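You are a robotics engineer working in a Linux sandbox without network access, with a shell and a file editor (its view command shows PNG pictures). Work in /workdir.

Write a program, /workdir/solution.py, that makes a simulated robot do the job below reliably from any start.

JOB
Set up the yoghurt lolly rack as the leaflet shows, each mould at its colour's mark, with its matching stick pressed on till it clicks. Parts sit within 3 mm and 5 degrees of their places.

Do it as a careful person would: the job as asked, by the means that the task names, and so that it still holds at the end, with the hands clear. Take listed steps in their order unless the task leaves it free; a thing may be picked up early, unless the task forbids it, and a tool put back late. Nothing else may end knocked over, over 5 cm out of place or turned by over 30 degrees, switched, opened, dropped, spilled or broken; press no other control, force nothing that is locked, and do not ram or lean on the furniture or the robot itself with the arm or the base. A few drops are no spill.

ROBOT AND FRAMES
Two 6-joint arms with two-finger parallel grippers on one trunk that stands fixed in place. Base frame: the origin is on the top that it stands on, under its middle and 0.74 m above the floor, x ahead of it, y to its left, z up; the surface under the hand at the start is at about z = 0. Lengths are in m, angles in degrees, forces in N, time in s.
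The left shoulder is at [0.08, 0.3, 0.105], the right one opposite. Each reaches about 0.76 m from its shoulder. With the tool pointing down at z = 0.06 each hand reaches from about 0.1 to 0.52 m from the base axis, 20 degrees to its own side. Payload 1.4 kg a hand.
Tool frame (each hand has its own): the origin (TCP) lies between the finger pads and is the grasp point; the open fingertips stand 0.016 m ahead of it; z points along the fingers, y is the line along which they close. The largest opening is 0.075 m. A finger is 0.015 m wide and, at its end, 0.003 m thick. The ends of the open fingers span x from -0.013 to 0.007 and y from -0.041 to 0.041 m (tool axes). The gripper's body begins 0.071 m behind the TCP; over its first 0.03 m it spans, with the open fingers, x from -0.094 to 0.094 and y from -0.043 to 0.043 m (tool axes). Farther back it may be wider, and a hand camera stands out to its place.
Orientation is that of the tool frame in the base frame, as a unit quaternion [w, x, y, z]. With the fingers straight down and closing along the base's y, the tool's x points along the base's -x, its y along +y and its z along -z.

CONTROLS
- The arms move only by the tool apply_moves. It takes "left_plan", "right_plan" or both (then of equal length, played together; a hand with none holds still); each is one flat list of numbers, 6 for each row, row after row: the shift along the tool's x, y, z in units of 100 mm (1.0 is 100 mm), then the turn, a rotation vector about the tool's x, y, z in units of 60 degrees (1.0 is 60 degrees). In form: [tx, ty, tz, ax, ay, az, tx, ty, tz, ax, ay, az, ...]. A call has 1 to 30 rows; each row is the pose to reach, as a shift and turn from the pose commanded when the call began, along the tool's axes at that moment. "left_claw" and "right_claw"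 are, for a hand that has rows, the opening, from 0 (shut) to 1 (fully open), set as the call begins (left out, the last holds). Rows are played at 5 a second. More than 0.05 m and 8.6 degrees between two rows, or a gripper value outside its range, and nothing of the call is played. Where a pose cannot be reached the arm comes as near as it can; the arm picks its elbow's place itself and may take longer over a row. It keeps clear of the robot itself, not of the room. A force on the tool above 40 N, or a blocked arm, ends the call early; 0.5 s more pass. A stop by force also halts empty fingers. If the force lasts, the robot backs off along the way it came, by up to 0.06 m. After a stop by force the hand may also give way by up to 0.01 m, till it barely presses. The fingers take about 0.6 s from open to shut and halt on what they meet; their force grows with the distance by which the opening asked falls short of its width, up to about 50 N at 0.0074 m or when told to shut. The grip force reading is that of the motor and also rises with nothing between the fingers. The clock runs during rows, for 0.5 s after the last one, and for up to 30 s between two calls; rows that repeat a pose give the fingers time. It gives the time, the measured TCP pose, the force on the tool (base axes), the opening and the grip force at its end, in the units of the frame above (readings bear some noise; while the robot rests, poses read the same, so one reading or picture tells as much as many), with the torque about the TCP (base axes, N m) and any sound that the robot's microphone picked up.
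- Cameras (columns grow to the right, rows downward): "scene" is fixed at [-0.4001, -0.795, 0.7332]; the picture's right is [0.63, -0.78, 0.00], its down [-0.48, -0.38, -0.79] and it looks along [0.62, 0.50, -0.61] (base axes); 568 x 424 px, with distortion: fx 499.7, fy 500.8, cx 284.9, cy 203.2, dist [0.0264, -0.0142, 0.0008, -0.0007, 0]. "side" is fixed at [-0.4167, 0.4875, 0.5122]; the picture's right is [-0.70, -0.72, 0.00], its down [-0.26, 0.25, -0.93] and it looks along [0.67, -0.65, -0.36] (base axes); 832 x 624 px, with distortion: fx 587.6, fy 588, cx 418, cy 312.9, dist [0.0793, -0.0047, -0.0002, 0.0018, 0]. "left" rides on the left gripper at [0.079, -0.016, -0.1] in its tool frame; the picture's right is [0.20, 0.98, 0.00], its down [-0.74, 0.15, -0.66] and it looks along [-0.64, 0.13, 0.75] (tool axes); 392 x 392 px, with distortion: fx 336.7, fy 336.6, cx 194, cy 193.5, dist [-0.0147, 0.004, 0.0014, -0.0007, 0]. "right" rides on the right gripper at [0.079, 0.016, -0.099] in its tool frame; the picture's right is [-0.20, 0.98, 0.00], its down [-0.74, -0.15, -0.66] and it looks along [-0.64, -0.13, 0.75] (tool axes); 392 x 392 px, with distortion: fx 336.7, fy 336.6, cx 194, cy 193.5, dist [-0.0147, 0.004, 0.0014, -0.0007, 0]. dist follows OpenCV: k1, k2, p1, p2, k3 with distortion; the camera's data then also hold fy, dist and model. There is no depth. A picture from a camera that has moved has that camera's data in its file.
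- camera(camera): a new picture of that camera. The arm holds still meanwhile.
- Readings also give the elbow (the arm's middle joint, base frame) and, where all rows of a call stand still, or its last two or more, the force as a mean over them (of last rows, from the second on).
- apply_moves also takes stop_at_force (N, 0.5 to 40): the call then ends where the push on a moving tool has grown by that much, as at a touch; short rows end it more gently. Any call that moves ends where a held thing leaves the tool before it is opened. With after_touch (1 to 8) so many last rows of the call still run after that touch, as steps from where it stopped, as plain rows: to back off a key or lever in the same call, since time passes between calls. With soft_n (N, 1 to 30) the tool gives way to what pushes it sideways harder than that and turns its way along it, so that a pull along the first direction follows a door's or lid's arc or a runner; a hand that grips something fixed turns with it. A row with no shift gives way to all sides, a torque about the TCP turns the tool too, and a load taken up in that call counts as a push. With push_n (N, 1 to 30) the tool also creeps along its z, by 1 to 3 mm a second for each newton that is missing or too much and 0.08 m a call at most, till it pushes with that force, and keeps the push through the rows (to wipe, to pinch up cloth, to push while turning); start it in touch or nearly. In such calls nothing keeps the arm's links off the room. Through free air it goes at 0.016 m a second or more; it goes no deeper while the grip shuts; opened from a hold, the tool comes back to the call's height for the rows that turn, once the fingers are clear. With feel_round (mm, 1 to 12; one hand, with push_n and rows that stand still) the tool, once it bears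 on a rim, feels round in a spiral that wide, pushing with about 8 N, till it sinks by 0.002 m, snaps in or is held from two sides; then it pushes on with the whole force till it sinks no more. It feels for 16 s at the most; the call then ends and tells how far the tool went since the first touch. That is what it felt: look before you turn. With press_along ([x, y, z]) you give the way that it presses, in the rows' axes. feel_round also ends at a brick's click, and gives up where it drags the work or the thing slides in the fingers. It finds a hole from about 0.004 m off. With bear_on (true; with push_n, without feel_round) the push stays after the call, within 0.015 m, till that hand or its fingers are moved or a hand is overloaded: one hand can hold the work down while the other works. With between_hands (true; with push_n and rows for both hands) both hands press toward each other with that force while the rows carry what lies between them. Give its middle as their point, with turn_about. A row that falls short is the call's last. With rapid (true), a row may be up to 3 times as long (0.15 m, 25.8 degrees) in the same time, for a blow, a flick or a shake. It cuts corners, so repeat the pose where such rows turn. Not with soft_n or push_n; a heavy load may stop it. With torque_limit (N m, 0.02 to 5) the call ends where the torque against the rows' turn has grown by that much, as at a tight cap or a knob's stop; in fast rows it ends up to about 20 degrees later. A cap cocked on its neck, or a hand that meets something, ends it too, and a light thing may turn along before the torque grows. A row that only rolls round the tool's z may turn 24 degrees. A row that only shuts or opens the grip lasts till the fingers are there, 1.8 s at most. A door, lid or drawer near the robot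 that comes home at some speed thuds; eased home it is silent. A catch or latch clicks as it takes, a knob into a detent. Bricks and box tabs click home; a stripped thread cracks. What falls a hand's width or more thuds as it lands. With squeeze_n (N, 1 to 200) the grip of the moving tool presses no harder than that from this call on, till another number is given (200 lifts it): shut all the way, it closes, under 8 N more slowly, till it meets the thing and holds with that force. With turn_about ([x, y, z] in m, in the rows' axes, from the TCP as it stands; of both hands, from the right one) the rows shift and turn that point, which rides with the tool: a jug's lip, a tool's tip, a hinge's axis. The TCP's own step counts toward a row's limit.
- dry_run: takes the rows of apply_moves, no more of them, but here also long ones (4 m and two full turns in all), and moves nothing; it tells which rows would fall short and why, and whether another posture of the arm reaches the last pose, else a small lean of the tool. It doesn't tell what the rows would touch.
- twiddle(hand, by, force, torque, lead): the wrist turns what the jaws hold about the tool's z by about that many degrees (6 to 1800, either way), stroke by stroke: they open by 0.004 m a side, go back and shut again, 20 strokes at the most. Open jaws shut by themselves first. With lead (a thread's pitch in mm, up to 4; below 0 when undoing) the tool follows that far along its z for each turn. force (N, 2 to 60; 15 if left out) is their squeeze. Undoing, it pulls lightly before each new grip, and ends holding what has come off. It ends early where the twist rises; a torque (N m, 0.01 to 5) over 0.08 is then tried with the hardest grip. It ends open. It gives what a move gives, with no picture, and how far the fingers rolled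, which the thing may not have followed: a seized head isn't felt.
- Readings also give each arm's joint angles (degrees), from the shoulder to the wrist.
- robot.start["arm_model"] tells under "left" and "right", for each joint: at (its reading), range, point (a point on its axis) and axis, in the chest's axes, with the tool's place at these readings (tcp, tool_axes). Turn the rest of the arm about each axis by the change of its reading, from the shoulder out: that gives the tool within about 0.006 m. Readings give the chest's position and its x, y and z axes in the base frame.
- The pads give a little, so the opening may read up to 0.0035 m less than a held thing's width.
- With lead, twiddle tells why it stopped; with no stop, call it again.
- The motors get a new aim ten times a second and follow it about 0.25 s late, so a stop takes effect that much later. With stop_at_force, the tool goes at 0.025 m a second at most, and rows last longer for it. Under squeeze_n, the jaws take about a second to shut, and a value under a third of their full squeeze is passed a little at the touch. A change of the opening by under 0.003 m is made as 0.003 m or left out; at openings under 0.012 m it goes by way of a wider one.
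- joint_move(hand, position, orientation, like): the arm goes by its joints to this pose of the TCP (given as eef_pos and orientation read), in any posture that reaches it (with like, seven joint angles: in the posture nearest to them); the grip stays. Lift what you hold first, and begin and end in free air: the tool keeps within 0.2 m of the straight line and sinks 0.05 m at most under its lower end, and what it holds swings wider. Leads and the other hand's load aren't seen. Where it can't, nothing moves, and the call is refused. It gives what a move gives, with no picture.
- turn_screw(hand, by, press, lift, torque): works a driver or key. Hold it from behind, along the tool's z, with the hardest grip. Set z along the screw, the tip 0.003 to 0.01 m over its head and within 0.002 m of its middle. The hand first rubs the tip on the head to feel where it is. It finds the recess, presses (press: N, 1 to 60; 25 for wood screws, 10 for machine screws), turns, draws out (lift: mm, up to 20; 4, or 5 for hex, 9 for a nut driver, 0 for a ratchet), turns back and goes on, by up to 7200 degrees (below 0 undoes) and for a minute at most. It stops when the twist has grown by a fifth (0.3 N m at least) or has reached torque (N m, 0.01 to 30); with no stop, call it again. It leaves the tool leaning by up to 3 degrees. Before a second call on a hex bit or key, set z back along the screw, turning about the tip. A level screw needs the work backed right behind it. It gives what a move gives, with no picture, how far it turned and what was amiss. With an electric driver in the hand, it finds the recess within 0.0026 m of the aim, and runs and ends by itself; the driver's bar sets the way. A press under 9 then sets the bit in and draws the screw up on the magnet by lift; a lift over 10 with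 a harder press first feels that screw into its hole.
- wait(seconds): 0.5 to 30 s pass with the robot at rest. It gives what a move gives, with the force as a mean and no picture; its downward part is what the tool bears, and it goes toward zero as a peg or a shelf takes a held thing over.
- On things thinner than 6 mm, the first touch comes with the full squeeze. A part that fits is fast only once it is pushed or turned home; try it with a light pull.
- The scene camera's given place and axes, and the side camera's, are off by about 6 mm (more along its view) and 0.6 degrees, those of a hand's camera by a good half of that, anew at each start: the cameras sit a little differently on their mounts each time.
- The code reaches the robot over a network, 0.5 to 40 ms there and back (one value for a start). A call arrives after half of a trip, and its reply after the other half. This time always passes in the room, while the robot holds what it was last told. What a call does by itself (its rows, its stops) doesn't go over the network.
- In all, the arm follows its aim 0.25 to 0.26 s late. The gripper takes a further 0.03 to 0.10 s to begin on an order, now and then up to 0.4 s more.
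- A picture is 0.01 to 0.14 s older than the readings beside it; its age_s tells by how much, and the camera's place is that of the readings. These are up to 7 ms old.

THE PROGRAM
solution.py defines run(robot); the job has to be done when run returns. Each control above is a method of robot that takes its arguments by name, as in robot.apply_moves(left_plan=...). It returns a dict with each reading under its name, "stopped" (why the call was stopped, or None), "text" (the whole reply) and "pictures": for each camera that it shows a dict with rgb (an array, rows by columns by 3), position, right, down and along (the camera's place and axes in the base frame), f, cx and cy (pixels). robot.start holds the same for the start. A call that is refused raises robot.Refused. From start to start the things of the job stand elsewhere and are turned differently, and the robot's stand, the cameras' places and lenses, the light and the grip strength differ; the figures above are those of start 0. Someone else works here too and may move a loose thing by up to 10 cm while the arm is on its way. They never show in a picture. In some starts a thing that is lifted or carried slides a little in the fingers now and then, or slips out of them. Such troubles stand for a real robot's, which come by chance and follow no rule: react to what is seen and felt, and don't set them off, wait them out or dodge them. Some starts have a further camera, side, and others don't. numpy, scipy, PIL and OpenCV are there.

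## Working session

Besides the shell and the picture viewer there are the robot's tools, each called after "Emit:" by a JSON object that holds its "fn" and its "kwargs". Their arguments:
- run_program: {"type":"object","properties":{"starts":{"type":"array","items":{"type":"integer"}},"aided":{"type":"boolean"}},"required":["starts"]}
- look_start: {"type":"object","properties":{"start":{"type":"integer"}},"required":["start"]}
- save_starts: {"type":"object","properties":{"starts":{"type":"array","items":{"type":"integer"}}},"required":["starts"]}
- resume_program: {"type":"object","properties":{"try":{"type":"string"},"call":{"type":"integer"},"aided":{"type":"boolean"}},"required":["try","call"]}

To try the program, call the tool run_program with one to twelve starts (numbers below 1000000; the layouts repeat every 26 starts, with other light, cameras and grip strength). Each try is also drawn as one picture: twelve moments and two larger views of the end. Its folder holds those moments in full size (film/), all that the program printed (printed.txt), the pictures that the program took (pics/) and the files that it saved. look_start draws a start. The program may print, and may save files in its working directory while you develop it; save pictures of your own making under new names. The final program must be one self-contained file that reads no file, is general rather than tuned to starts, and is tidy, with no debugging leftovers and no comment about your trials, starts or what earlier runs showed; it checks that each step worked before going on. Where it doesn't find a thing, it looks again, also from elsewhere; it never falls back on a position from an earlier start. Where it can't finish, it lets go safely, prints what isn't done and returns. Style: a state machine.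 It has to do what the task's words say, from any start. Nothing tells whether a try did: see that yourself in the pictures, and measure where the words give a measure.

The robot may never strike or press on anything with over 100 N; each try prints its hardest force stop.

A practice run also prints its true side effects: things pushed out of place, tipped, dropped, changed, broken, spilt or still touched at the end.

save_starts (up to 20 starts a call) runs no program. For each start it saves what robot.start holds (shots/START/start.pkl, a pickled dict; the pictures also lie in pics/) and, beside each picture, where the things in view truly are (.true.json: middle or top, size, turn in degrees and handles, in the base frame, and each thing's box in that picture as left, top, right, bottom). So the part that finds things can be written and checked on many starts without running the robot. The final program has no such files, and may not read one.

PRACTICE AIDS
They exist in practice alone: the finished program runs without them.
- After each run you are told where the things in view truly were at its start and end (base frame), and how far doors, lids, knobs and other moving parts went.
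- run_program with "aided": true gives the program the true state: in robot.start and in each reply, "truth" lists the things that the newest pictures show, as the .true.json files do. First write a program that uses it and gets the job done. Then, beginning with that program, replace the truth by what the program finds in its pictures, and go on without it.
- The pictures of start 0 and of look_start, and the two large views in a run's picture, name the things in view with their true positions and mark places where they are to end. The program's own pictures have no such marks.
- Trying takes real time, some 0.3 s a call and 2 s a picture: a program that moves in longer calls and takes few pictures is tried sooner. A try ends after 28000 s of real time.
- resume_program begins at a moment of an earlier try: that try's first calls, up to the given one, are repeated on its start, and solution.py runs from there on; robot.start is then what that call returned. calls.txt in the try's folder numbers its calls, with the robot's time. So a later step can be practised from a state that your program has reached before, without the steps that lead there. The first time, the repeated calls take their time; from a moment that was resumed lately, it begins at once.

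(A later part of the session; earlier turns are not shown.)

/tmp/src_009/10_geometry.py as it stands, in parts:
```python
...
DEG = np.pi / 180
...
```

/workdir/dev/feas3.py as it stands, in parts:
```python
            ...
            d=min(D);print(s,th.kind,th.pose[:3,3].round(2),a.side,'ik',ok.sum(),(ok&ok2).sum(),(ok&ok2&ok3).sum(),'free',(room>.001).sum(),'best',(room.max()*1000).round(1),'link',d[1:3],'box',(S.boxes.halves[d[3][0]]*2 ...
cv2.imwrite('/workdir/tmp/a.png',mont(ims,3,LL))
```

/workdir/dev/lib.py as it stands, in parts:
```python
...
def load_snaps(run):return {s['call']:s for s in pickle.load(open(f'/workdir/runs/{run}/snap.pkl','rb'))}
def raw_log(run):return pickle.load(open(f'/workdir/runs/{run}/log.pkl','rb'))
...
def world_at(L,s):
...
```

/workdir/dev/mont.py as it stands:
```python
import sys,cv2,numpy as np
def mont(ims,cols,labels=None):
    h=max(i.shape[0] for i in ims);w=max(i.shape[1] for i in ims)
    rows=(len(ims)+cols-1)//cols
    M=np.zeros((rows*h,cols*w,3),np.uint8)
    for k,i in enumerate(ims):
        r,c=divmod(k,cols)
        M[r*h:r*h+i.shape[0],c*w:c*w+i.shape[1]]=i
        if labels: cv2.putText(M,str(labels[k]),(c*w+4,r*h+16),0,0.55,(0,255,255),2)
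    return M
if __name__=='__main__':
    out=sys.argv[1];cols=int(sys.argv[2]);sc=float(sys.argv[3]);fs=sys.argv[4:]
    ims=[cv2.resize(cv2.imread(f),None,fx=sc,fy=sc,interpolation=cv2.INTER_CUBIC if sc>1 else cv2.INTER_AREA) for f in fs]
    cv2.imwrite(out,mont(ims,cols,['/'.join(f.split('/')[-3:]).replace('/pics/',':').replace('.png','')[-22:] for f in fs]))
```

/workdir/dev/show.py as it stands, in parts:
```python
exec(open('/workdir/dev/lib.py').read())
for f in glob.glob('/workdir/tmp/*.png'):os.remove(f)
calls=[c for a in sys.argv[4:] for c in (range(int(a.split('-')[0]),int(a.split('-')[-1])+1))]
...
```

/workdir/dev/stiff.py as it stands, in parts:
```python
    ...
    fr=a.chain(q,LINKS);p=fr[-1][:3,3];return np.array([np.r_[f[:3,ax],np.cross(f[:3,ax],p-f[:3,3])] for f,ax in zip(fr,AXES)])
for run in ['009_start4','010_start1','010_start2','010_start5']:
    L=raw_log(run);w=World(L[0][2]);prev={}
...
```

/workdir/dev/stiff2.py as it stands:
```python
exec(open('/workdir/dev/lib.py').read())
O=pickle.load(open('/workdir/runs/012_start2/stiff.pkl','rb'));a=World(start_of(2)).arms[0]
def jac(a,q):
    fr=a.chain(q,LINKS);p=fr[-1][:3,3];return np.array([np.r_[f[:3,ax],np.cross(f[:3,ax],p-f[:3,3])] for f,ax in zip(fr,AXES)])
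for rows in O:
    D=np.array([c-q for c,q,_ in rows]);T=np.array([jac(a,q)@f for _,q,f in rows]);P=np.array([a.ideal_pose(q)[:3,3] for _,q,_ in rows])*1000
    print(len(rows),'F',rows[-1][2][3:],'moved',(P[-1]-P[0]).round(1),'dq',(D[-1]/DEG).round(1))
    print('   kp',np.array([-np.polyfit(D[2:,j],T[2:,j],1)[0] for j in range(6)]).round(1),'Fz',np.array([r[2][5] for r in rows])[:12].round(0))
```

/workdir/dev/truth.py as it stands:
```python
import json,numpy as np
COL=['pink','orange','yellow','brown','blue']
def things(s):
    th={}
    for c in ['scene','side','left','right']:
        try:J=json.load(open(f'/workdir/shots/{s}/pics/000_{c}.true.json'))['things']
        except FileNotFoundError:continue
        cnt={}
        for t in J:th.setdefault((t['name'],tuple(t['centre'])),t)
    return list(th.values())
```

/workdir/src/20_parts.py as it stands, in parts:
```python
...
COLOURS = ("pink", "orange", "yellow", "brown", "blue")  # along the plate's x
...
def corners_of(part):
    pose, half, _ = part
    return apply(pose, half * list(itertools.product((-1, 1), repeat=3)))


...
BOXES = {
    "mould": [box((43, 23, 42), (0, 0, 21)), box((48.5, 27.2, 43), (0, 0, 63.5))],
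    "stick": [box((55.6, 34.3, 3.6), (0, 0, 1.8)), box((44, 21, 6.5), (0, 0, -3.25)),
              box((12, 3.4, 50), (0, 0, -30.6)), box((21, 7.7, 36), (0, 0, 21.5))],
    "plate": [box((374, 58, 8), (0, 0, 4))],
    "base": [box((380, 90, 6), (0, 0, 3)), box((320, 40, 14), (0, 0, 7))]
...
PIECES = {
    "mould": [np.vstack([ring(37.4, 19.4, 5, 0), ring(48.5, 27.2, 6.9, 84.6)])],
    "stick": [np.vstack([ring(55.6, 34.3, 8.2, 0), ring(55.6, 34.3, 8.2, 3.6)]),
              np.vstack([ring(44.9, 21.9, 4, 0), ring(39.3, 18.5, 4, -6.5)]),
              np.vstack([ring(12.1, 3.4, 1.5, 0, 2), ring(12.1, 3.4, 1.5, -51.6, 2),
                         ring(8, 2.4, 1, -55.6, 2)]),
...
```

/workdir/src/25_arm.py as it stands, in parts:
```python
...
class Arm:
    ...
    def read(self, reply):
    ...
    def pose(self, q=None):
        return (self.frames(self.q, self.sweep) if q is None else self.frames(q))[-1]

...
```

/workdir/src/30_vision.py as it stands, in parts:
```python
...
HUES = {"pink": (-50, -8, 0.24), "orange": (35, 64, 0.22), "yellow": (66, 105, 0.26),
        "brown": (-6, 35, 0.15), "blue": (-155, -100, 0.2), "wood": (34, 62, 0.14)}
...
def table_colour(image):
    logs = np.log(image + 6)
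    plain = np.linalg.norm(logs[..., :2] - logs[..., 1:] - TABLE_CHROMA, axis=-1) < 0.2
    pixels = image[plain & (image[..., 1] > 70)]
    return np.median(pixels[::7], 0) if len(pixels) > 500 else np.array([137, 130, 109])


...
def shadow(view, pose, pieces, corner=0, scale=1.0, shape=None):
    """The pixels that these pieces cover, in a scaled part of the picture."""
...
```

Emit:
{"fn": "run_program", "kwargs": {"starts": [2], "aided": true}}

```text
start 2: the program ran to its end; ended at 98 s after 65 calls; force stops 0; side effects: none; picture: runs/012_start2/film.png
truly, at the start (base frame, m): rack base middle [0.285, -0.243, 0.033], turned -89.0 degrees; slotted plate middle [0.392, -0.219, 0.018], turned -91.0 degrees; lolly mould middle [0.2, 0.099, 0.043], turned -120.0 degrees; lolly mould middle [0.156, 0.17, 0.043], turned -5.0 degrees; lolly mould middle [0.152, -0.023, 0.043], turned 165.0 degrees; lolly mould middle [0.278, 0.006, 0.043], turned -26.0 degrees; lolly mould middle [0.38, 0.034, 0.043], turned 163.0 degrees; lolly stick middle [0.304, -0.487, 0.055], turned -91.0 degrees; lolly stick middle [0.064, -0.469, 0.018], turned -53.0 degrees; lolly stick middle [0.264, -0.732, 0.018], turned 161.0 degrees; lolly stick middle [0.092, -0.59, 0.018], turned -88.0 degrees; lolly stick middle [0.406, -0.492, 0.054], turned 23.0 degrees; plate rest middle [0.392, -0.219, 0.007], turned -91.0 degrees; leaflet middle [0.555, -0.299, 0.133], turned -90.0 degrees; stick block middle [0.304, -0.532, 0.028], turned -91.0 degrees
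truly, at the end (base frame, m): rack base middle [0.285, -0.243, 0.033], turned -89.0 degrees; slotted plate middle [0.392, -0.219, 0.018], turned -91.0 degrees; lolly mould middle [0.2, 0.099, 0.043], turned -120.0 degrees; lolly mould middle [0.156, 0.17, 0.043], turned -5.0 degrees; lolly mould middle [0.152, -0.023, 0.043], turned 165.0 degrees; lolly mould middle [0.278, 0.006, 0.043], turned -26.0 degrees; lolly mould middle [0.38, 0.034, 0.043], turned 163.0 degrees; lolly stick middle [0.304, -0.487, 0.055], turned -91.0 degrees; lolly stick middle [0.064, -0.469, 0.018], turned -53.0 degrees; lolly stick middle [0.264, -0.732, 0.018], turned 161.0 degrees; lolly stick middle [0.092, -0.59, 0.018], turned -88.0 degrees; lolly stick middle [0.406, -0.492, 0.054], turned 23.0 degrees; plate rest middle [0.392, -0.219, 0.007], turned -91.0 degrees; leaflet middle [0.555, -0.299, 0.133], turned -90.0 degrees; stick block middle [0.304, -0.532, 0.028], turned -91.0 degrees
```

```bash
cd /workdir && python dev/stiff2.py
```

```text
8 F [ 2.   0.6 28.6] moved [-2.4 -0.1 -3.8] dq [-0.   1.   1.1 -2.5 -0.1 -0.1]
   kp [-200.3  394.1  345.2   14.3   57.    31.7] Fz [ 1.  4.  8. 12. 19. 20. 24. 29.]
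7 F [-10.4   0.6  24.3] moved [-1.  -0.1 -2.9] dq [ 0.   1.1  0.8 -1.8 -0.  -0.1]
   kp [-55.6 352.6 199.1  23.   17.5 -15.5] Fz [ 0.  5. 12. 13. 18. 22. 24.]
6 F [-6.2  1.6 30.3] moved [-0.5 -1.  -3.3] dq [ 0.1  1.   0.7 -2.1 -0.2  0.1]
   kp [-252.7  392.4  318.8   -0.6   17.2   43.3] Fz [ 2.  6. 14. 17. 24. 30.]
10 F [ -3.3 -15.3  27.5] moved [-2.2  1.2 -5. ] dq [ 0.6  1.3  0.7 -2.5  1.3 -1. ]
   kp [512.5 318.1 296.5  19.7  19.3   8.5] Fz [ 0.  3.  5.  8. 10. 15. 19. 23. 23. 28.]
18 F [10.1 -0.8 26.8] moved [ -2.    0.  -24.4] dq [ 0.   0.9  0.8 -2.2 -0.   0. ]
   kp [-35.8 409.6 366.5  14.1 -63.    8.2] Fz [ 1.  1. -0.  1.  0.  1.  0.  0. -0.  1.  0.  8.]
```

```bash
cd /workdir && cat > dev/col2.py <<'E'
exec(open('/workdir/dev/lib.py').read())
for f in glob.glob('/workdir/tmp/*.png'):os.remove(f)
P={c:[] for c in COLOURS+('wood','table')}
for run,last in (('010_start1',210),('010_start2',170),('010_start5',325),('009_start4',176),('010_start4',72)):
    L=raw_log(run);S=load_snaps(run)
    for c in sorted(S):
        if not 20<c<last:continue
        s=S[c];w,v=world_at(L,s);im=cv2.GaussianBlur(v.image,(0,0),.5);im/=table_colour(im)
        good={f['name']:f for f in s['fits'] if f['good'] and f['count']>50}
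        sh={t:shadow(v,v.pose@good[t.name]['pose'] if t.name in good else t.pose,[corners_of(b) for b in BOXES[t.kind][:(1 if t.kind=='leaflet' else 9)]] if not t.colour else PIECES[t.kind]) for t in w.things if t.place or t.holder}
        for t in sh:
            if t.name in good and (t.colour or t.kind=='block'):
                m=cv2.erode(sh[t],np.ones((5,5),np.uint8))>0
                for o in sh:
                    if o is not t and not t.holder and o.kind in('mould','stick','plate') and (o.holder or t.kind=='block' or o.kind=='plate' or np.linalg.norm(o.pose[:3,3]-v.pose[:3,3])<np.linalg.norm(t.pose[:3,3]-v.pose[:3,3])):m&=cv2.dilate(sh[o],np.ones((7,7),np.uint8))==0
                px=im[m&~v.covered];P[t.colour or 'wood'].append(px[::max(1,len(px)//300)])
        m=(cv2.dilate(np.max(list(sh.values()),0),np.ones((21,21),np.uint8))==0)&~v.covered;P['table'].append(im[m][::300])
P={k:np.vstack(x) for k,x in P.items()};pickle.dump(P,open('/tmp/cols.pkl','wb'))
ims=[]
for k,px in P.items():
    r,g=(px[:,:2]-px[:,1:]).T;hue=np.arctan2(g,r)/DEG;sat=np.hypot(r,g)/(px.max(1)+.1)
    H=np.histogram2d(sat,hue,(70,120),((0,1),(-180,180)))[0];im=cv2.applyColorMap(cv2.resize((255*np.log1p(H)/np.log1p(H.max())).astype(np.uint8),(480,210),interpolation=0),cv2.COLORMAP_HOT)
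    if k in HUES:
        lo,hi,le=HUES[k];cv2.rectangle(im,(int((lo+180)*4/3),int(le*210)),(int((hi+180)*4/3),209),(0,255,0),1)
    for h in range(-150,180,30):cv2.putText(im,str(h),(int((h+180)*4/3)-8,205),0,.3,(255,255,255),1)
    ims.append(im)
cv2.imwrite('/workdir/tmp/a.png',mont(ims,3,list(P)))
E
python dev/col2.py
```

```text
(no output)
```

View /workdir/tmp/a.png

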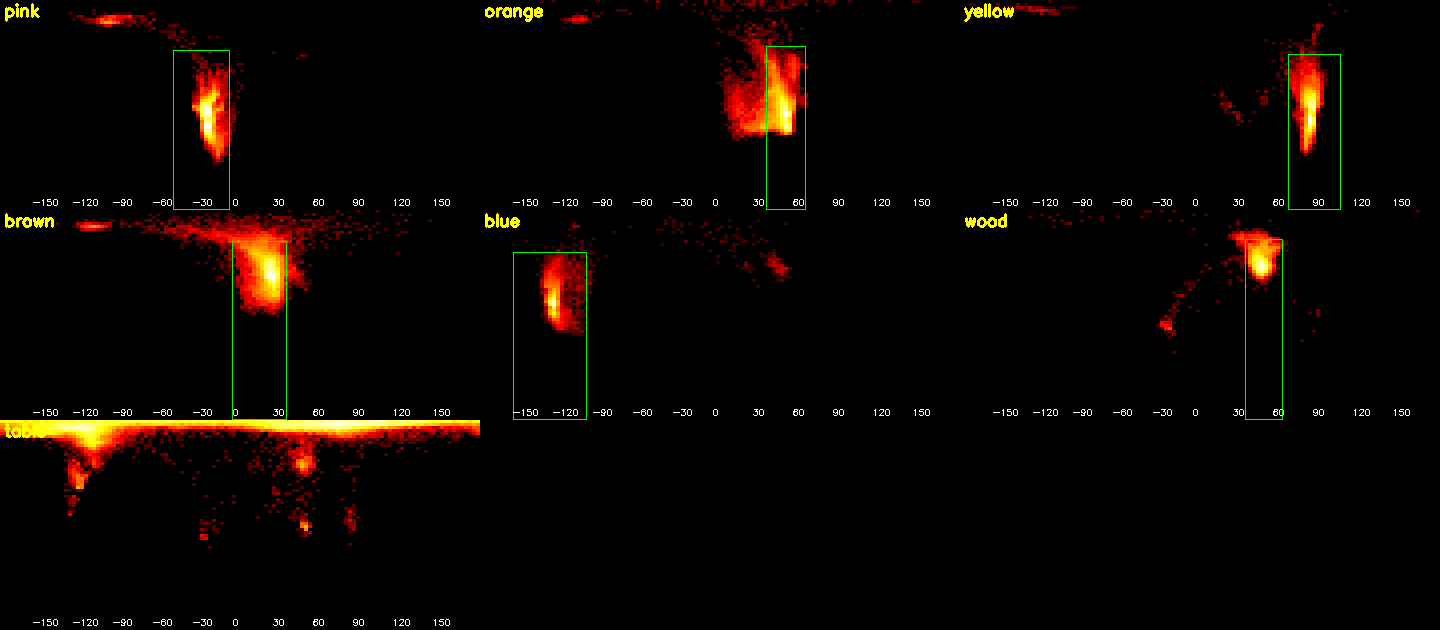

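```bash
cd /workdir && ls src dev && wc -l src/*.py && cat src/10_geometry.py src/20_parts.py src/25_arm.py
```

```text
dev:
c1.py
c2.py
c3.py
c4.py
c5.py
c6.py
c7.py
calls.py
col2.py
colstat.py
dry.py
e1.py
e2.py
e3.py
ed.py
edge0.py
explib.py
f1.py
fake.py
feas.py
feas2.py
feas3.py
g1.py
g2.py
held.py
hooks.py
jq.py
kin.py
lib.py
mont.py
prof.py
rerun.py
resnap.py
show.py
sil.py
snap.py
stiff.py
stiff2.py
t1.py
t10.py
t11.py
t12.py
t13.py
t14.py
t15.py
t16.py
t2.py
t3.py
t4.py
t5.py
t6.py
t7.py
t8.py
t9.py
topmap.py
truth.py
vz.py
x_stiff.py
x_survey.py

src:
10_geometry.py
20_parts.py
25_arm.py
30_vision.py
40_world.py
45_search.py
50_paths.py
55_grasps.py
60_motion.py
70_job.py
   137 src/10_geometry.py
   103 src/20_parts.py
   176 src/25_arm.py
   335 src/30_vision.py
   267 src/40_world.py
   239 src/45_search.py
   148 src/50_paths.py
   157 src/55_grasps.py
   143 src/60_motion.py
   372 src/70_job.py
  2077 total
"""Assembles the yoghurt lolly rack: plate on its posts, five moulds, five sticks.

The arms' readings are off by degrees, so every picture of a known part also
calibrates the arm that took it. Parts are found by fitting their outlines,
grasps and paths are planned against the parts found, and a state machine
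checks each step before it takes the next.
"""
import itertools

import cv2
import numpy as np

# --------------------------------------------------------------------------
# Rigid motions. Poses are 4 x 4 matrices; a twist is (rotation, shift).
# --------------------------------------------------------------------------

DEG = np.pi / 180
MM = 1e-3
X, Y, Z = 0, 1, 2


def shift(x=0.0, y=0.0, z=0.0):
    x, y, z = np.broadcast_arrays(x, y, z)
    pose = np.tile(np.eye(4), x.shape + (1, 1))
    pose[..., 0, 3], pose[..., 1, 3], pose[..., 2, 3] = x, y, z
    return pose


def turn(axis, angle):
    angle = np.asarray(angle, float)
    i, j = (axis + 1) % 3, (axis + 2) % 3
    pose = np.tile(np.eye(4), angle.shape + (1, 1))
    pose[..., i, i] = pose[..., j, j] = np.cos(angle)
    pose[..., j, i] = np.sin(angle)
    pose[..., i, j] = -pose[..., j, i]
    return pose


def flat(x, y, yaw, z=0.0):
    return shift(x, y, z) @ turn(Z, yaw)


def inverse(pose):
    result = np.array(pose)
    result[..., :3, :3] = np.swapaxes(pose[..., :3, :3], -1, -2)
    result[..., :3, 3:] = -result[..., :3, :3] @ pose[..., :3, 3:]
    return result


def apply(pose, points):
    return np.asarray(points) @ np.swapaxes(pose[..., :3, :3], -1, -2) + (
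        pose[..., None, :3, 3] if pose.ndim > 2 else pose[:3, 3])


def from_twist(twist):
    pose = shift(*twist[3:])
    pose[:3, :3] = cv2.Rodrigues(np.array(twist[:3], float))[0]
    return pose


def to_twist(pose):
    r = pose[:3, :3]
    axis = np.array([r[2, 1] - r[1, 2], r[0, 2] - r[2, 0], r[1, 0] - r[0, 1]]) / 2
    sine, cosine = np.linalg.norm(axis), (np.trace(r) - 1) / 2
    if cosine < -0.9:
        return np.r_[cv2.Rodrigues(np.array(r))[0].ravel(), pose[:3, 3]]
    return np.r_[axis * np.arctan2(sine, cosine) / max(sine, 1e-12), pose[:3, 3]]


def adjoint(pose):
    """Takes twists from the axes of `pose` to those of its parent."""
    r, (x, y, z) = pose[:3, :3], pose[:3, 3]
    result = np.zeros((6, 6))
    result[:3, :3] = result[3:, 3:] = r
    result[3:, :3] = np.array([[0, -z, y], [z, 0, -x], [-y, x, 0]]) @ r
    return result


def difference(a, b):
    """The distance and the angle between two poses."""
    twist = to_twist(inverse(a) @ b)
    return np.linalg.norm(twist[3:]), np.linalg.norm(twist[:3])


def between(a, b, share):
    return a @ from_twist(to_twist(inverse(a) @ b) * share)


def heading(pose):
    return np.arctan2(pose[1, 0], pose[0, 0])


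def spread(degrees, millimetres):
    """The six standard deviations of a twist."""
    return np.r_[np.broadcast_to(degrees, 3) * DEG, np.broadcast_to(millimetres, 3) * MM]


def ramp(value, low, high):
    return np.clip((value - low) / (high - low), 0, 1)


def unit(vectors):
    return vectors / np.maximum(np.linalg.norm(vectors, axis=-1, keepdims=True), 1e-12)



def cross(a, b):
    return a[..., [1, 2, 0]] * b[..., [2, 0, 1]] - a[..., [2, 0, 1]] * b[..., [1, 2, 0]]


def rotation_of(pose):
    return shift(*-pose[:3, 3]) @ pose


class Boxes:
    """A set of boxes with rounded corners."""

    def __init__(self, boxes):
        self.backs = inverse(np.array([pose for pose, _, _ in boxes]))
        self.halves = np.array([half for _, half, _ in boxes])
        self.radii = np.array([radius for _, _, radius in boxes])

    def distances(self, points, chosen=slice(None)):
        """Signed distances, one row for each chosen box."""
        beyond = np.abs(apply(self.backs[chosen], points)) - self.halves[chosen, None]
        x, y, z = np.moveaxis(beyond, -1, 0)
        outside = np.sqrt(np.maximum(x, 0) ** 2 + np.maximum(y, 0) ** 2 + np.maximum(z, 0) ** 2)
        inside = np.minimum(np.maximum(np.maximum(x, y), z), 0)
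        return outside + inside - self.radii[chosen, None]

    def hide(self, eye, points, margin=1 * MM):
        """Which points lie in or behind a box, as seen from the eye."""
        origins = apply(self.backs, eye[None])
        steps = apply(self.backs, points) - origins + 1e-12
        halves = (self.halves + 0.85 * self.radii[:, None] + margin)[:, None] * np.sign(steps)
        enter, leave = ((-halves - origins) / steps).max(-1), ((halves - origins) / steps).min(-1)
        return ((enter < leave) & (enter < 1) & (enter > 0)).any(0)


# --------------------------------------------------------------------------
# The parts, drawn in millimetres. x is a part's long side and z points up.
# --------------------------------------------------------------------------

COLOURS = ("pink", "orange", "yellow", "brown", "blue")  # along the plate's x
PITCH = 64 * MM
SLOTS = {colour: (index - 2) * PITCH for index, colour in enumerate(COLOURS)}
PLATE_ON_REST, PLATE_ON_POSTS, PLATE_THICKNESS = 14 * MM, 50 * MM, 8 * MM
POCKET_FLOOR = 6 * MM
MOULD_HEIGHT = 85 * MM
BLOCK_HEIGHT = 56 * MM
PLUG_DEPTH, STEM_LENGTH, HANDLE_HEIGHT = 6.5 * MM, 55.6 * MM, 39.5 * MM
LEAFLET_LEAN = 30 * DEG
SHEET = shift(z=5 * MM) @ turn(X, np.pi / 2 - LEAFLET_LEAN) @ shift(y=0.1485)  # in the leaflet
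HALF_TURN = turn(Z, np.pi)


def box(size, centre, lean=0.0, radius=0.0):
    """A box with rounded corners: its pose, its half sizes and its radius."""
    return turn(X, lean) @ shift(*np.multiply(centre, MM)), np.multiply(size, MM / 2), radius * MM


def corners_of(part):
    pose, half, _ = part
    return apply(pose, half * list(itertools.product((-1, 1), repeat=3)))


def ring(length, width, radius, z, steps=4):
    angles = (np.arange(4)[:, None] + np.linspace(0, 1, steps)) * np.pi / 2
    corners = np.array([(1, 1), (-1, 1), (-1, -1), (1, -1)])[:, None] * [
        length / 2 - radius, width / 2 - radius]
    points = (corners + radius * np.stack([np.cos(angles), np.sin(angles)], -1)).reshape(-1, 2)
    return np.c_[points, np.full(len(points), z)] * MM


def beads(start, end, count):
    """A row of balls (x, y, z, radius)."""
    return np.linspace(start, end, count) * MM


def mirrored(balls, *axes):
    for axis in axes:
        balls = np.vstack([balls, balls * np.where(np.arange(4) == axis, -1, 1)])
    return np.unique(balls, axis=0)


BOXES = {
    "mould": [box((43, 23, 42), (0, 0, 21)), box((48.5, 27.2, 43), (0, 0, 63.5))],
    "stick": [box((55.6, 34.3, 3.6), (0, 0, 1.8)), box((44, 21, 6.5), (0, 0, -3.25)),
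              box((12, 3.4, 50), (0, 0, -30.6)), box((21, 7.7, 36), (0, 0, 21.5))],
    "plate": [box((374, 58, 8), (0, 0, 4))],
    "base": [box((380, 90, 6), (0, 0, 3)), box((320, 40, 14), (0, 0, 7))]
            + [box(size, (x, 0, size[2] / 2)) for x in (-174, 174)
               for size in ((18, 18, 50), (8, 8, 66))],
    "rest": [box((10, 80, 14), (x, 0, 7)) for x in (-97, 97)],
    "block": [box((150, 190, 56), (0, 0, 28))],
    "leaflet": [box((420, 40, 297), (0, 20, 148.5), lean=-LEAFLET_LEAN),
                box((420, 150, 60), (0, 118, 30)), box((4000, 400, 4000), (0, 400, 0))],
}

BALLS = {
    "mould": mirrored(np.vstack([beads((9, 0, 10, 10), (11, 0, 72, 13.5), 6),
                                 beads((21, 10, 82, 3), (15.5, 6.5, 3, 3), 2)]), X, Y),
    "stick": mirrored(np.vstack([beads((24, 13, 1.8, 3), (0, 14, 1.8, 3), 3),
                                 beads((25, 0, 1.8, 3), (14, 0, -1, 6), 2),
                                 beads((3, 0, -12, 3), (2, 0, -53, 3), 5),
                                 beads((6, 0, 12, 4), (6, 0, 35.5, 4), 3)]), X, Y),
    "plate": mirrored(np.vstack([beads((0, y, 4, 4), (183, y, 4, 4), 14)
                                 for y in (0, 12, 25)]), X, Y),
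}

# Convex pieces, whose joint outline is what a camera sees of a part.
PIECES = {
    "mould": [np.vstack([ring(37.4, 19.4, 5, 0), ring(48.5, 27.2, 6.9, 84.6)])],
    "stick": [np.vstack([ring(55.6, 34.3, 8.2, 0), ring(55.6, 34.3, 8.2, 3.6)]),
              np.vstack([ring(44.9, 21.9, 4, 0), ring(39.3, 18.5, 4, -6.5)]),
              np.vstack([ring(12.1, 3.4, 1.5, 0, 2), ring(12.1, 3.4, 1.5, -51.6, 2),
                         ring(8, 2.4, 1, -55.6, 2)]),
              np.vstack([ring(18.1, 7.9, 2.5, 3.6, 3), ring(21.9, 7.7, 2.5, 35.4, 3),
                         ring(15.6, 6.3, 2, 39.5, 3)])],
}

MARKS = {colour: [ring(53, 13, 0, 8, 1) + [x, 0.0216, 0],
                  np.vstack([ring(53, 1, 0, z, 1) for z in (0, 8)]) + [x, -0.029, 0]]
         for colour, x in SLOTS.items()}

FINGER = np.array([(4.8, 0.3, 16.3), (5.9, 2.6, 15.8), (-6.5, -0.2, 14.9), (8.9, -0.1, 8.3),
                   (6.1, 7.3, -11.2), (-25.9, 0.7, -7.3), (10.2, 4.3, -68), (5.3, 25.3, -54.5),
                   (-67.1, 2.7, -54.4), (4.4, 25.5, -68)]) * MM


def finger_pieces(gap):
    fingers = [(FINGER + [0, gap / 2, 0]) * [1, side, 1] for side in (1, -1)]
    return [piece for finger in fingers for piece in (finger[:6], finger[3:])]


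# The camera pole in the middle of the robot, and the foot of each arm.
STAND = [box((0, 0, 90), (0, 0, 0), radius=52),
         (turn(Y, -21 * DEG) @ shift(z=0.5), np.array([0, 0, 0.42]), 0.035)]
FOOT = [box((0, 0, 120), (0, 0, 20), radius=42), box((80, 200, 6), (0, 0, 3)),
        box((0, 0, 0), (0, 0, 110), radius=70)]


# --------------------------------------------------------------------------
# An arm: its ideal kinematics, its errors, and the room that it takes up.
# --------------------------------------------------------------------------

UPPER_ARM, FOREARM, WRIST = 0.264, (-0.06, 0.245), 0.074
SHOULDER = (0.02, 0.105)
AXES = (Z, Y, Y, Y, X, Z)
LINKS = (shift(), shift(SHOULDER[0], 0, SHOULDER[1]), shift(z=UPPER_ARM),
         shift(FOREARM[0], 0, FOREARM[1]), shift(z=WRIST), shift(), shift(0.044, 0, 0.1663))
LOWER_LIMITS = np.array([-145, -86, 5, -86, -86, -116]) * DEG
UPPER_LIMITS = np.array([145, 116, 172, 86, 86, 116]) * DEG
STRAIGHT_ELBOW = 8 * DEG - np.arctan2(*FOREARM)
MASSES = ((1, 1.47, (0, 0, 0.132)), (2, 0.98, (-0.03, 0, 0.122)), (3, 0.47, (0, 0, 0.059)),
          (5, 1.05, (0.002, 0, 0.045)))  # link, kg, centre
OPEN = 0.075

# An arm's errors: a twist before each joint and before the tool, the camera's
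# place on its mount, each joint's give under load, and the first joint's play.
TWISTS, MOUNT, GIVE, PLAY, ERROR_COUNT = slice(0, 42), slice(42, 48), slice(48, 54), 54, 55
USUAL_ERRORS = np.r_[np.zeros(48), np.array([0, 0.02, 0.2, 0.2, 0.8, 0, -0.08]) * DEG]
ERROR_SPREAD = np.r_[
    spread((0.7, 0.7, 2.2), (2, 2, 2)), np.tile(spread((0.4, 2.2, 0.4), 1.5), 3),
    spread((2.2, 0.4, 0.4), 1.5), spread((0.4, 0.4, 2.2), 1.5), spread(0.2, 1),
    spread(0.5, (3, 3, 5)), np.array([0.001, 0.08, 0.2, 0.3, 0.5, 0.3, 0.06]) * DEG]

# Balls that cover the links, and the hand in the tool's axes, with some room to spare.
LINK_BALLS = (
    (1, beads((0, 0, 0, 52), (0, 0, 264, 52), 6)),
    (2, np.vstack([beads((-52, 0, 5, 54), (-60, 0, 200, 42), 5), beads((-60, 0, 245, 48), 0, 1)])),
    (3, np.vstack([beads((0, 0, 74, 41), (-60, 0, 74, 41), 3), beads((-45, 0, 30, 35), 0, 1)])),
    (6, np.vstack([beads((-44, 0, -135, 35), (-44, 0, -108, 35), 2), beads((0, 0, -125, 11), (50, 0, -112, 11), 3)]
        + [beads((x, -41, -78, 11), (x, 41, -78, 11), 5) for x in (-85, -57, -30, -5)])),
)
CAMERA_BALL = 24 * MM
COARSE_BALLS = (*LINK_BALLS[:3], (6, np.array([(-44, 0, -90, 75), (79, 0, -99, 40), (-10, 0, -25, 65)]) * MM))
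COARSE_RADII = np.concatenate([balls[:, 3] for _, balls in COARSE_BALLS])
FINGER_BALLS = np.vstack([
    beads((3.5, 1.6, 14.5, 1.7), (-6, 1.6, 14.5, 1.7), 3), beads((6, 2.3, 7, 2.5), (5, 3.6, -10, 3.8), 4),
    beads((-12, 2, 7, 2.2), (-25, 2.5, -8, 2.7), 3), beads((-34, 3.5, -19, 4), (-63, 5, -54, 5), 5),
    beads((3, 6, -20, 6), (0, 13, -56, 13), 4), beads((-15, 5, -22, 5), (-30, 9, -54, 9), 3)])


def finger_balls(gap):
    return mirrored(FINGER_BALLS + [0, gap / 2, 0, 0], Y)


def camera_pose(picture):
    left, _, right = np.linalg.svd(np.array([picture[axis] for axis in ("right", "down", "along")]).T)
    pose = shift(*picture["position"])
    pose[:3, :3] = left @ right
    return pose


class Arm:
    """Joint angles are those that the motors read; poses are true ones."""

    def __init__(self, side, start):
        self.side = side
        self.foot = shift(*start["arm_model"][side]["point"][0][:2])
        self.given_mount = inverse(self.read_pose(start)) @ camera_pose(start["pictures"][side])
        self.q, self.sweep = np.zeros(6), 0.0
        self.held = None
        self.set_errors(USUAL_ERRORS)
        self.read(start)

    def set_errors(self, errors):
        self.errors = errors
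        twists = errors[TWISTS].reshape(-1, 6)
        self.links = [link @ from_twist(twist) for link, twist in zip(LINKS, twists)]
        self.offsets = twists[np.arange(6), AXES]
        self.mount = self.given_mount @ from_twist(errors[MOUNT])

    def read_pose(self, reply):
        w, *vector = reply[self.side + "_orientation"]
        rotation = unit(np.array(vector)) * 2 * np.arctan2(np.linalg.norm(vector), w)
        return from_twist(np.r_[rotation, reply[self.side + "_eef_pos"]])

    def read(self, reply):
        self.reading = self.read_pose(reply)
        q = self.ideal_angles(self.reading)
        if abs(q[0] - self.q[0]) > 0.3 * DEG:
            self.sweep = np.sign(q[0] - self.q[0])
        self.q = q
        self.gap = reply[self.side + "_finger_gap"]
        self.force = np.array(reply[self.side + "_contact_force"])

    def chain(self, q, links):
        frames, frame = [], self.foot
        for index, axis in enumerate(AXES):
            frame = frame @ links[index] @ turn(axis, q[..., index])
            frames.append(frame)
        return frames + [frame @ links[-1]]

    def ideal_pose(self, q):
        return self.chain(q, LINKS)[-1]

    def ideal_angles(self, pose):
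        """Closed-form inverse kinematics; an arm that falls short has a straight elbow."""
        wrist = inverse(self.foot) @ pose @ inverse(LINKS[-1])
        x, y, z = np.moveaxis(wrist[..., :3, 3], -1, 0)
        swing = np.arctan2(y, x)
        local = turn(Z, -swing) @ wrist
        lean = -np.arcsin(np.clip(local[..., 1, 2], -1, 1))
        pitch = np.arctan2(local[..., 0, 2], local[..., 2, 2]) % (2 * np.pi)
        rest = turn(X, -lean) @ turn(Y, -pitch) @ local
        out = np.hypot(x, y) - SHOULDER[0] - WRIST * np.sin(pitch)
        up = z - SHOULDER[1] - WRIST * np.cos(pitch)
        forearm = np.hypot(*FOREARM)
        bend = np.arccos(np.clip((out ** 2 + up ** 2 - UPPER_ARM ** 2 - forearm ** 2)
                                 / (2 * UPPER_ARM * forearm), -1, 1))
        shoulder = np.arctan2(out, up) - np.arctan2(forearm * np.sin(bend),
                                                    UPPER_ARM + forearm * np.cos(bend))
        elbow = bend - np.arctan2(*FOREARM)
        return np.stack([swing, shoulder, elbow, pitch - shoulder - elbow, lean,
                         np.arctan2(rest[..., 1, 0], rest[..., 0, 0])], -1)

    def loads(self, q):
        """The torque of gravity about each joint."""
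        frames = self.chain(q, LINKS)
        torques = np.zeros(np.shape(q))
        for link, mass, centre in MASSES:
            point = frames[link] @ np.r_[centre, 1]
            for joint in range(1, link + 1):
                lever, axis = point - frames[joint][..., 3], frames[joint][..., AXES[joint]]
                torques[..., joint] += 9.81 * mass * (lever[..., 0] * axis[..., 1]
                                                      - lever[..., 1] * axis[..., 0])
        return torques

    def frames(self, q, sweep=0.0, loads=None):
        bent = q + self.errors[GIVE] * (self.loads(q) if loads is None else loads)
        bent[..., 0] += self.errors[PLAY] * sweep
        return self.chain(bent, self.links)

    def pose(self, q=None):
        return (self.frames(self.q, self.sweep) if q is None else self.frames(q))[-1]

    def angles(self, pose, rounds=2):
        """The readings at which the tool truly has this pose, and whether it can."""
        aim = self.ideal_angles(pose)
        q = aim - self.offsets
        for _ in range(rounds):
            q = q + np.clip(aim - self.ideal_angles(self.pose(q)), -0.1, 0.1)
        possible = ((q > LOWER_LIMITS) & (q < UPPER_LIMITS)).all(-1)
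        return q, possible & (np.minimum(q[..., 2], aim[..., 2]) > STRAIGHT_ELBOW)

    def camera_jacobian(self, q, sweep, loads):
        """The camera's true pose, and how it moves in its own axes with each error."""
        frames = self.frames(q, sweep, loads)
        camera = frames[-1] @ self.mount
        back = inverse(camera)
        blocks = [adjoint(back @ frame @ link) for frame, link in zip([self.foot] + frames, self.links)]
        joints = np.stack([block[:, axis] for block, axis in zip(blocks, AXES)], 1)
        return camera, np.hstack(blocks + [np.eye(6), joints * loads, joints[:, :1] * sweep])

    def bodies(self, gap):
        """The groups of balls that make up the arm, each with the link that carries it."""
        camera = np.r_[self.given_mount[:3, 3], CAMERA_BALL][None]
        return [*LINK_BALLS, (6, camera), (6, finger_balls(gap))]

    def centres(self, q):
        """Where the coarse balls are in these postures."""
        frames = self.frames(q)
        return np.concatenate([apply(frames[link], balls[:, :3]) for link, balls in COARSE_BALLS], -2)

    def boxes(self):
        """The arm and its load as they stand."""
        balls = [(shift(*centre), np.zeros(3), radius)
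                 for centre, radius in zip(self.centres(self.q), COARSE_RADII)]
        return balls + (self.held.boxes() if self.held else [])

    def distances(self, postures, other, route):
        """For each of its postures, how near the other arm comes along a route."""
        apart = self.centres(postures)[:, :, None, None] - other.centres(route)
        return (np.linalg.norm(apart, axis=-1) - COARSE_RADII[:, None, None] - COARSE_RADII).min((1, 2, 3))
```

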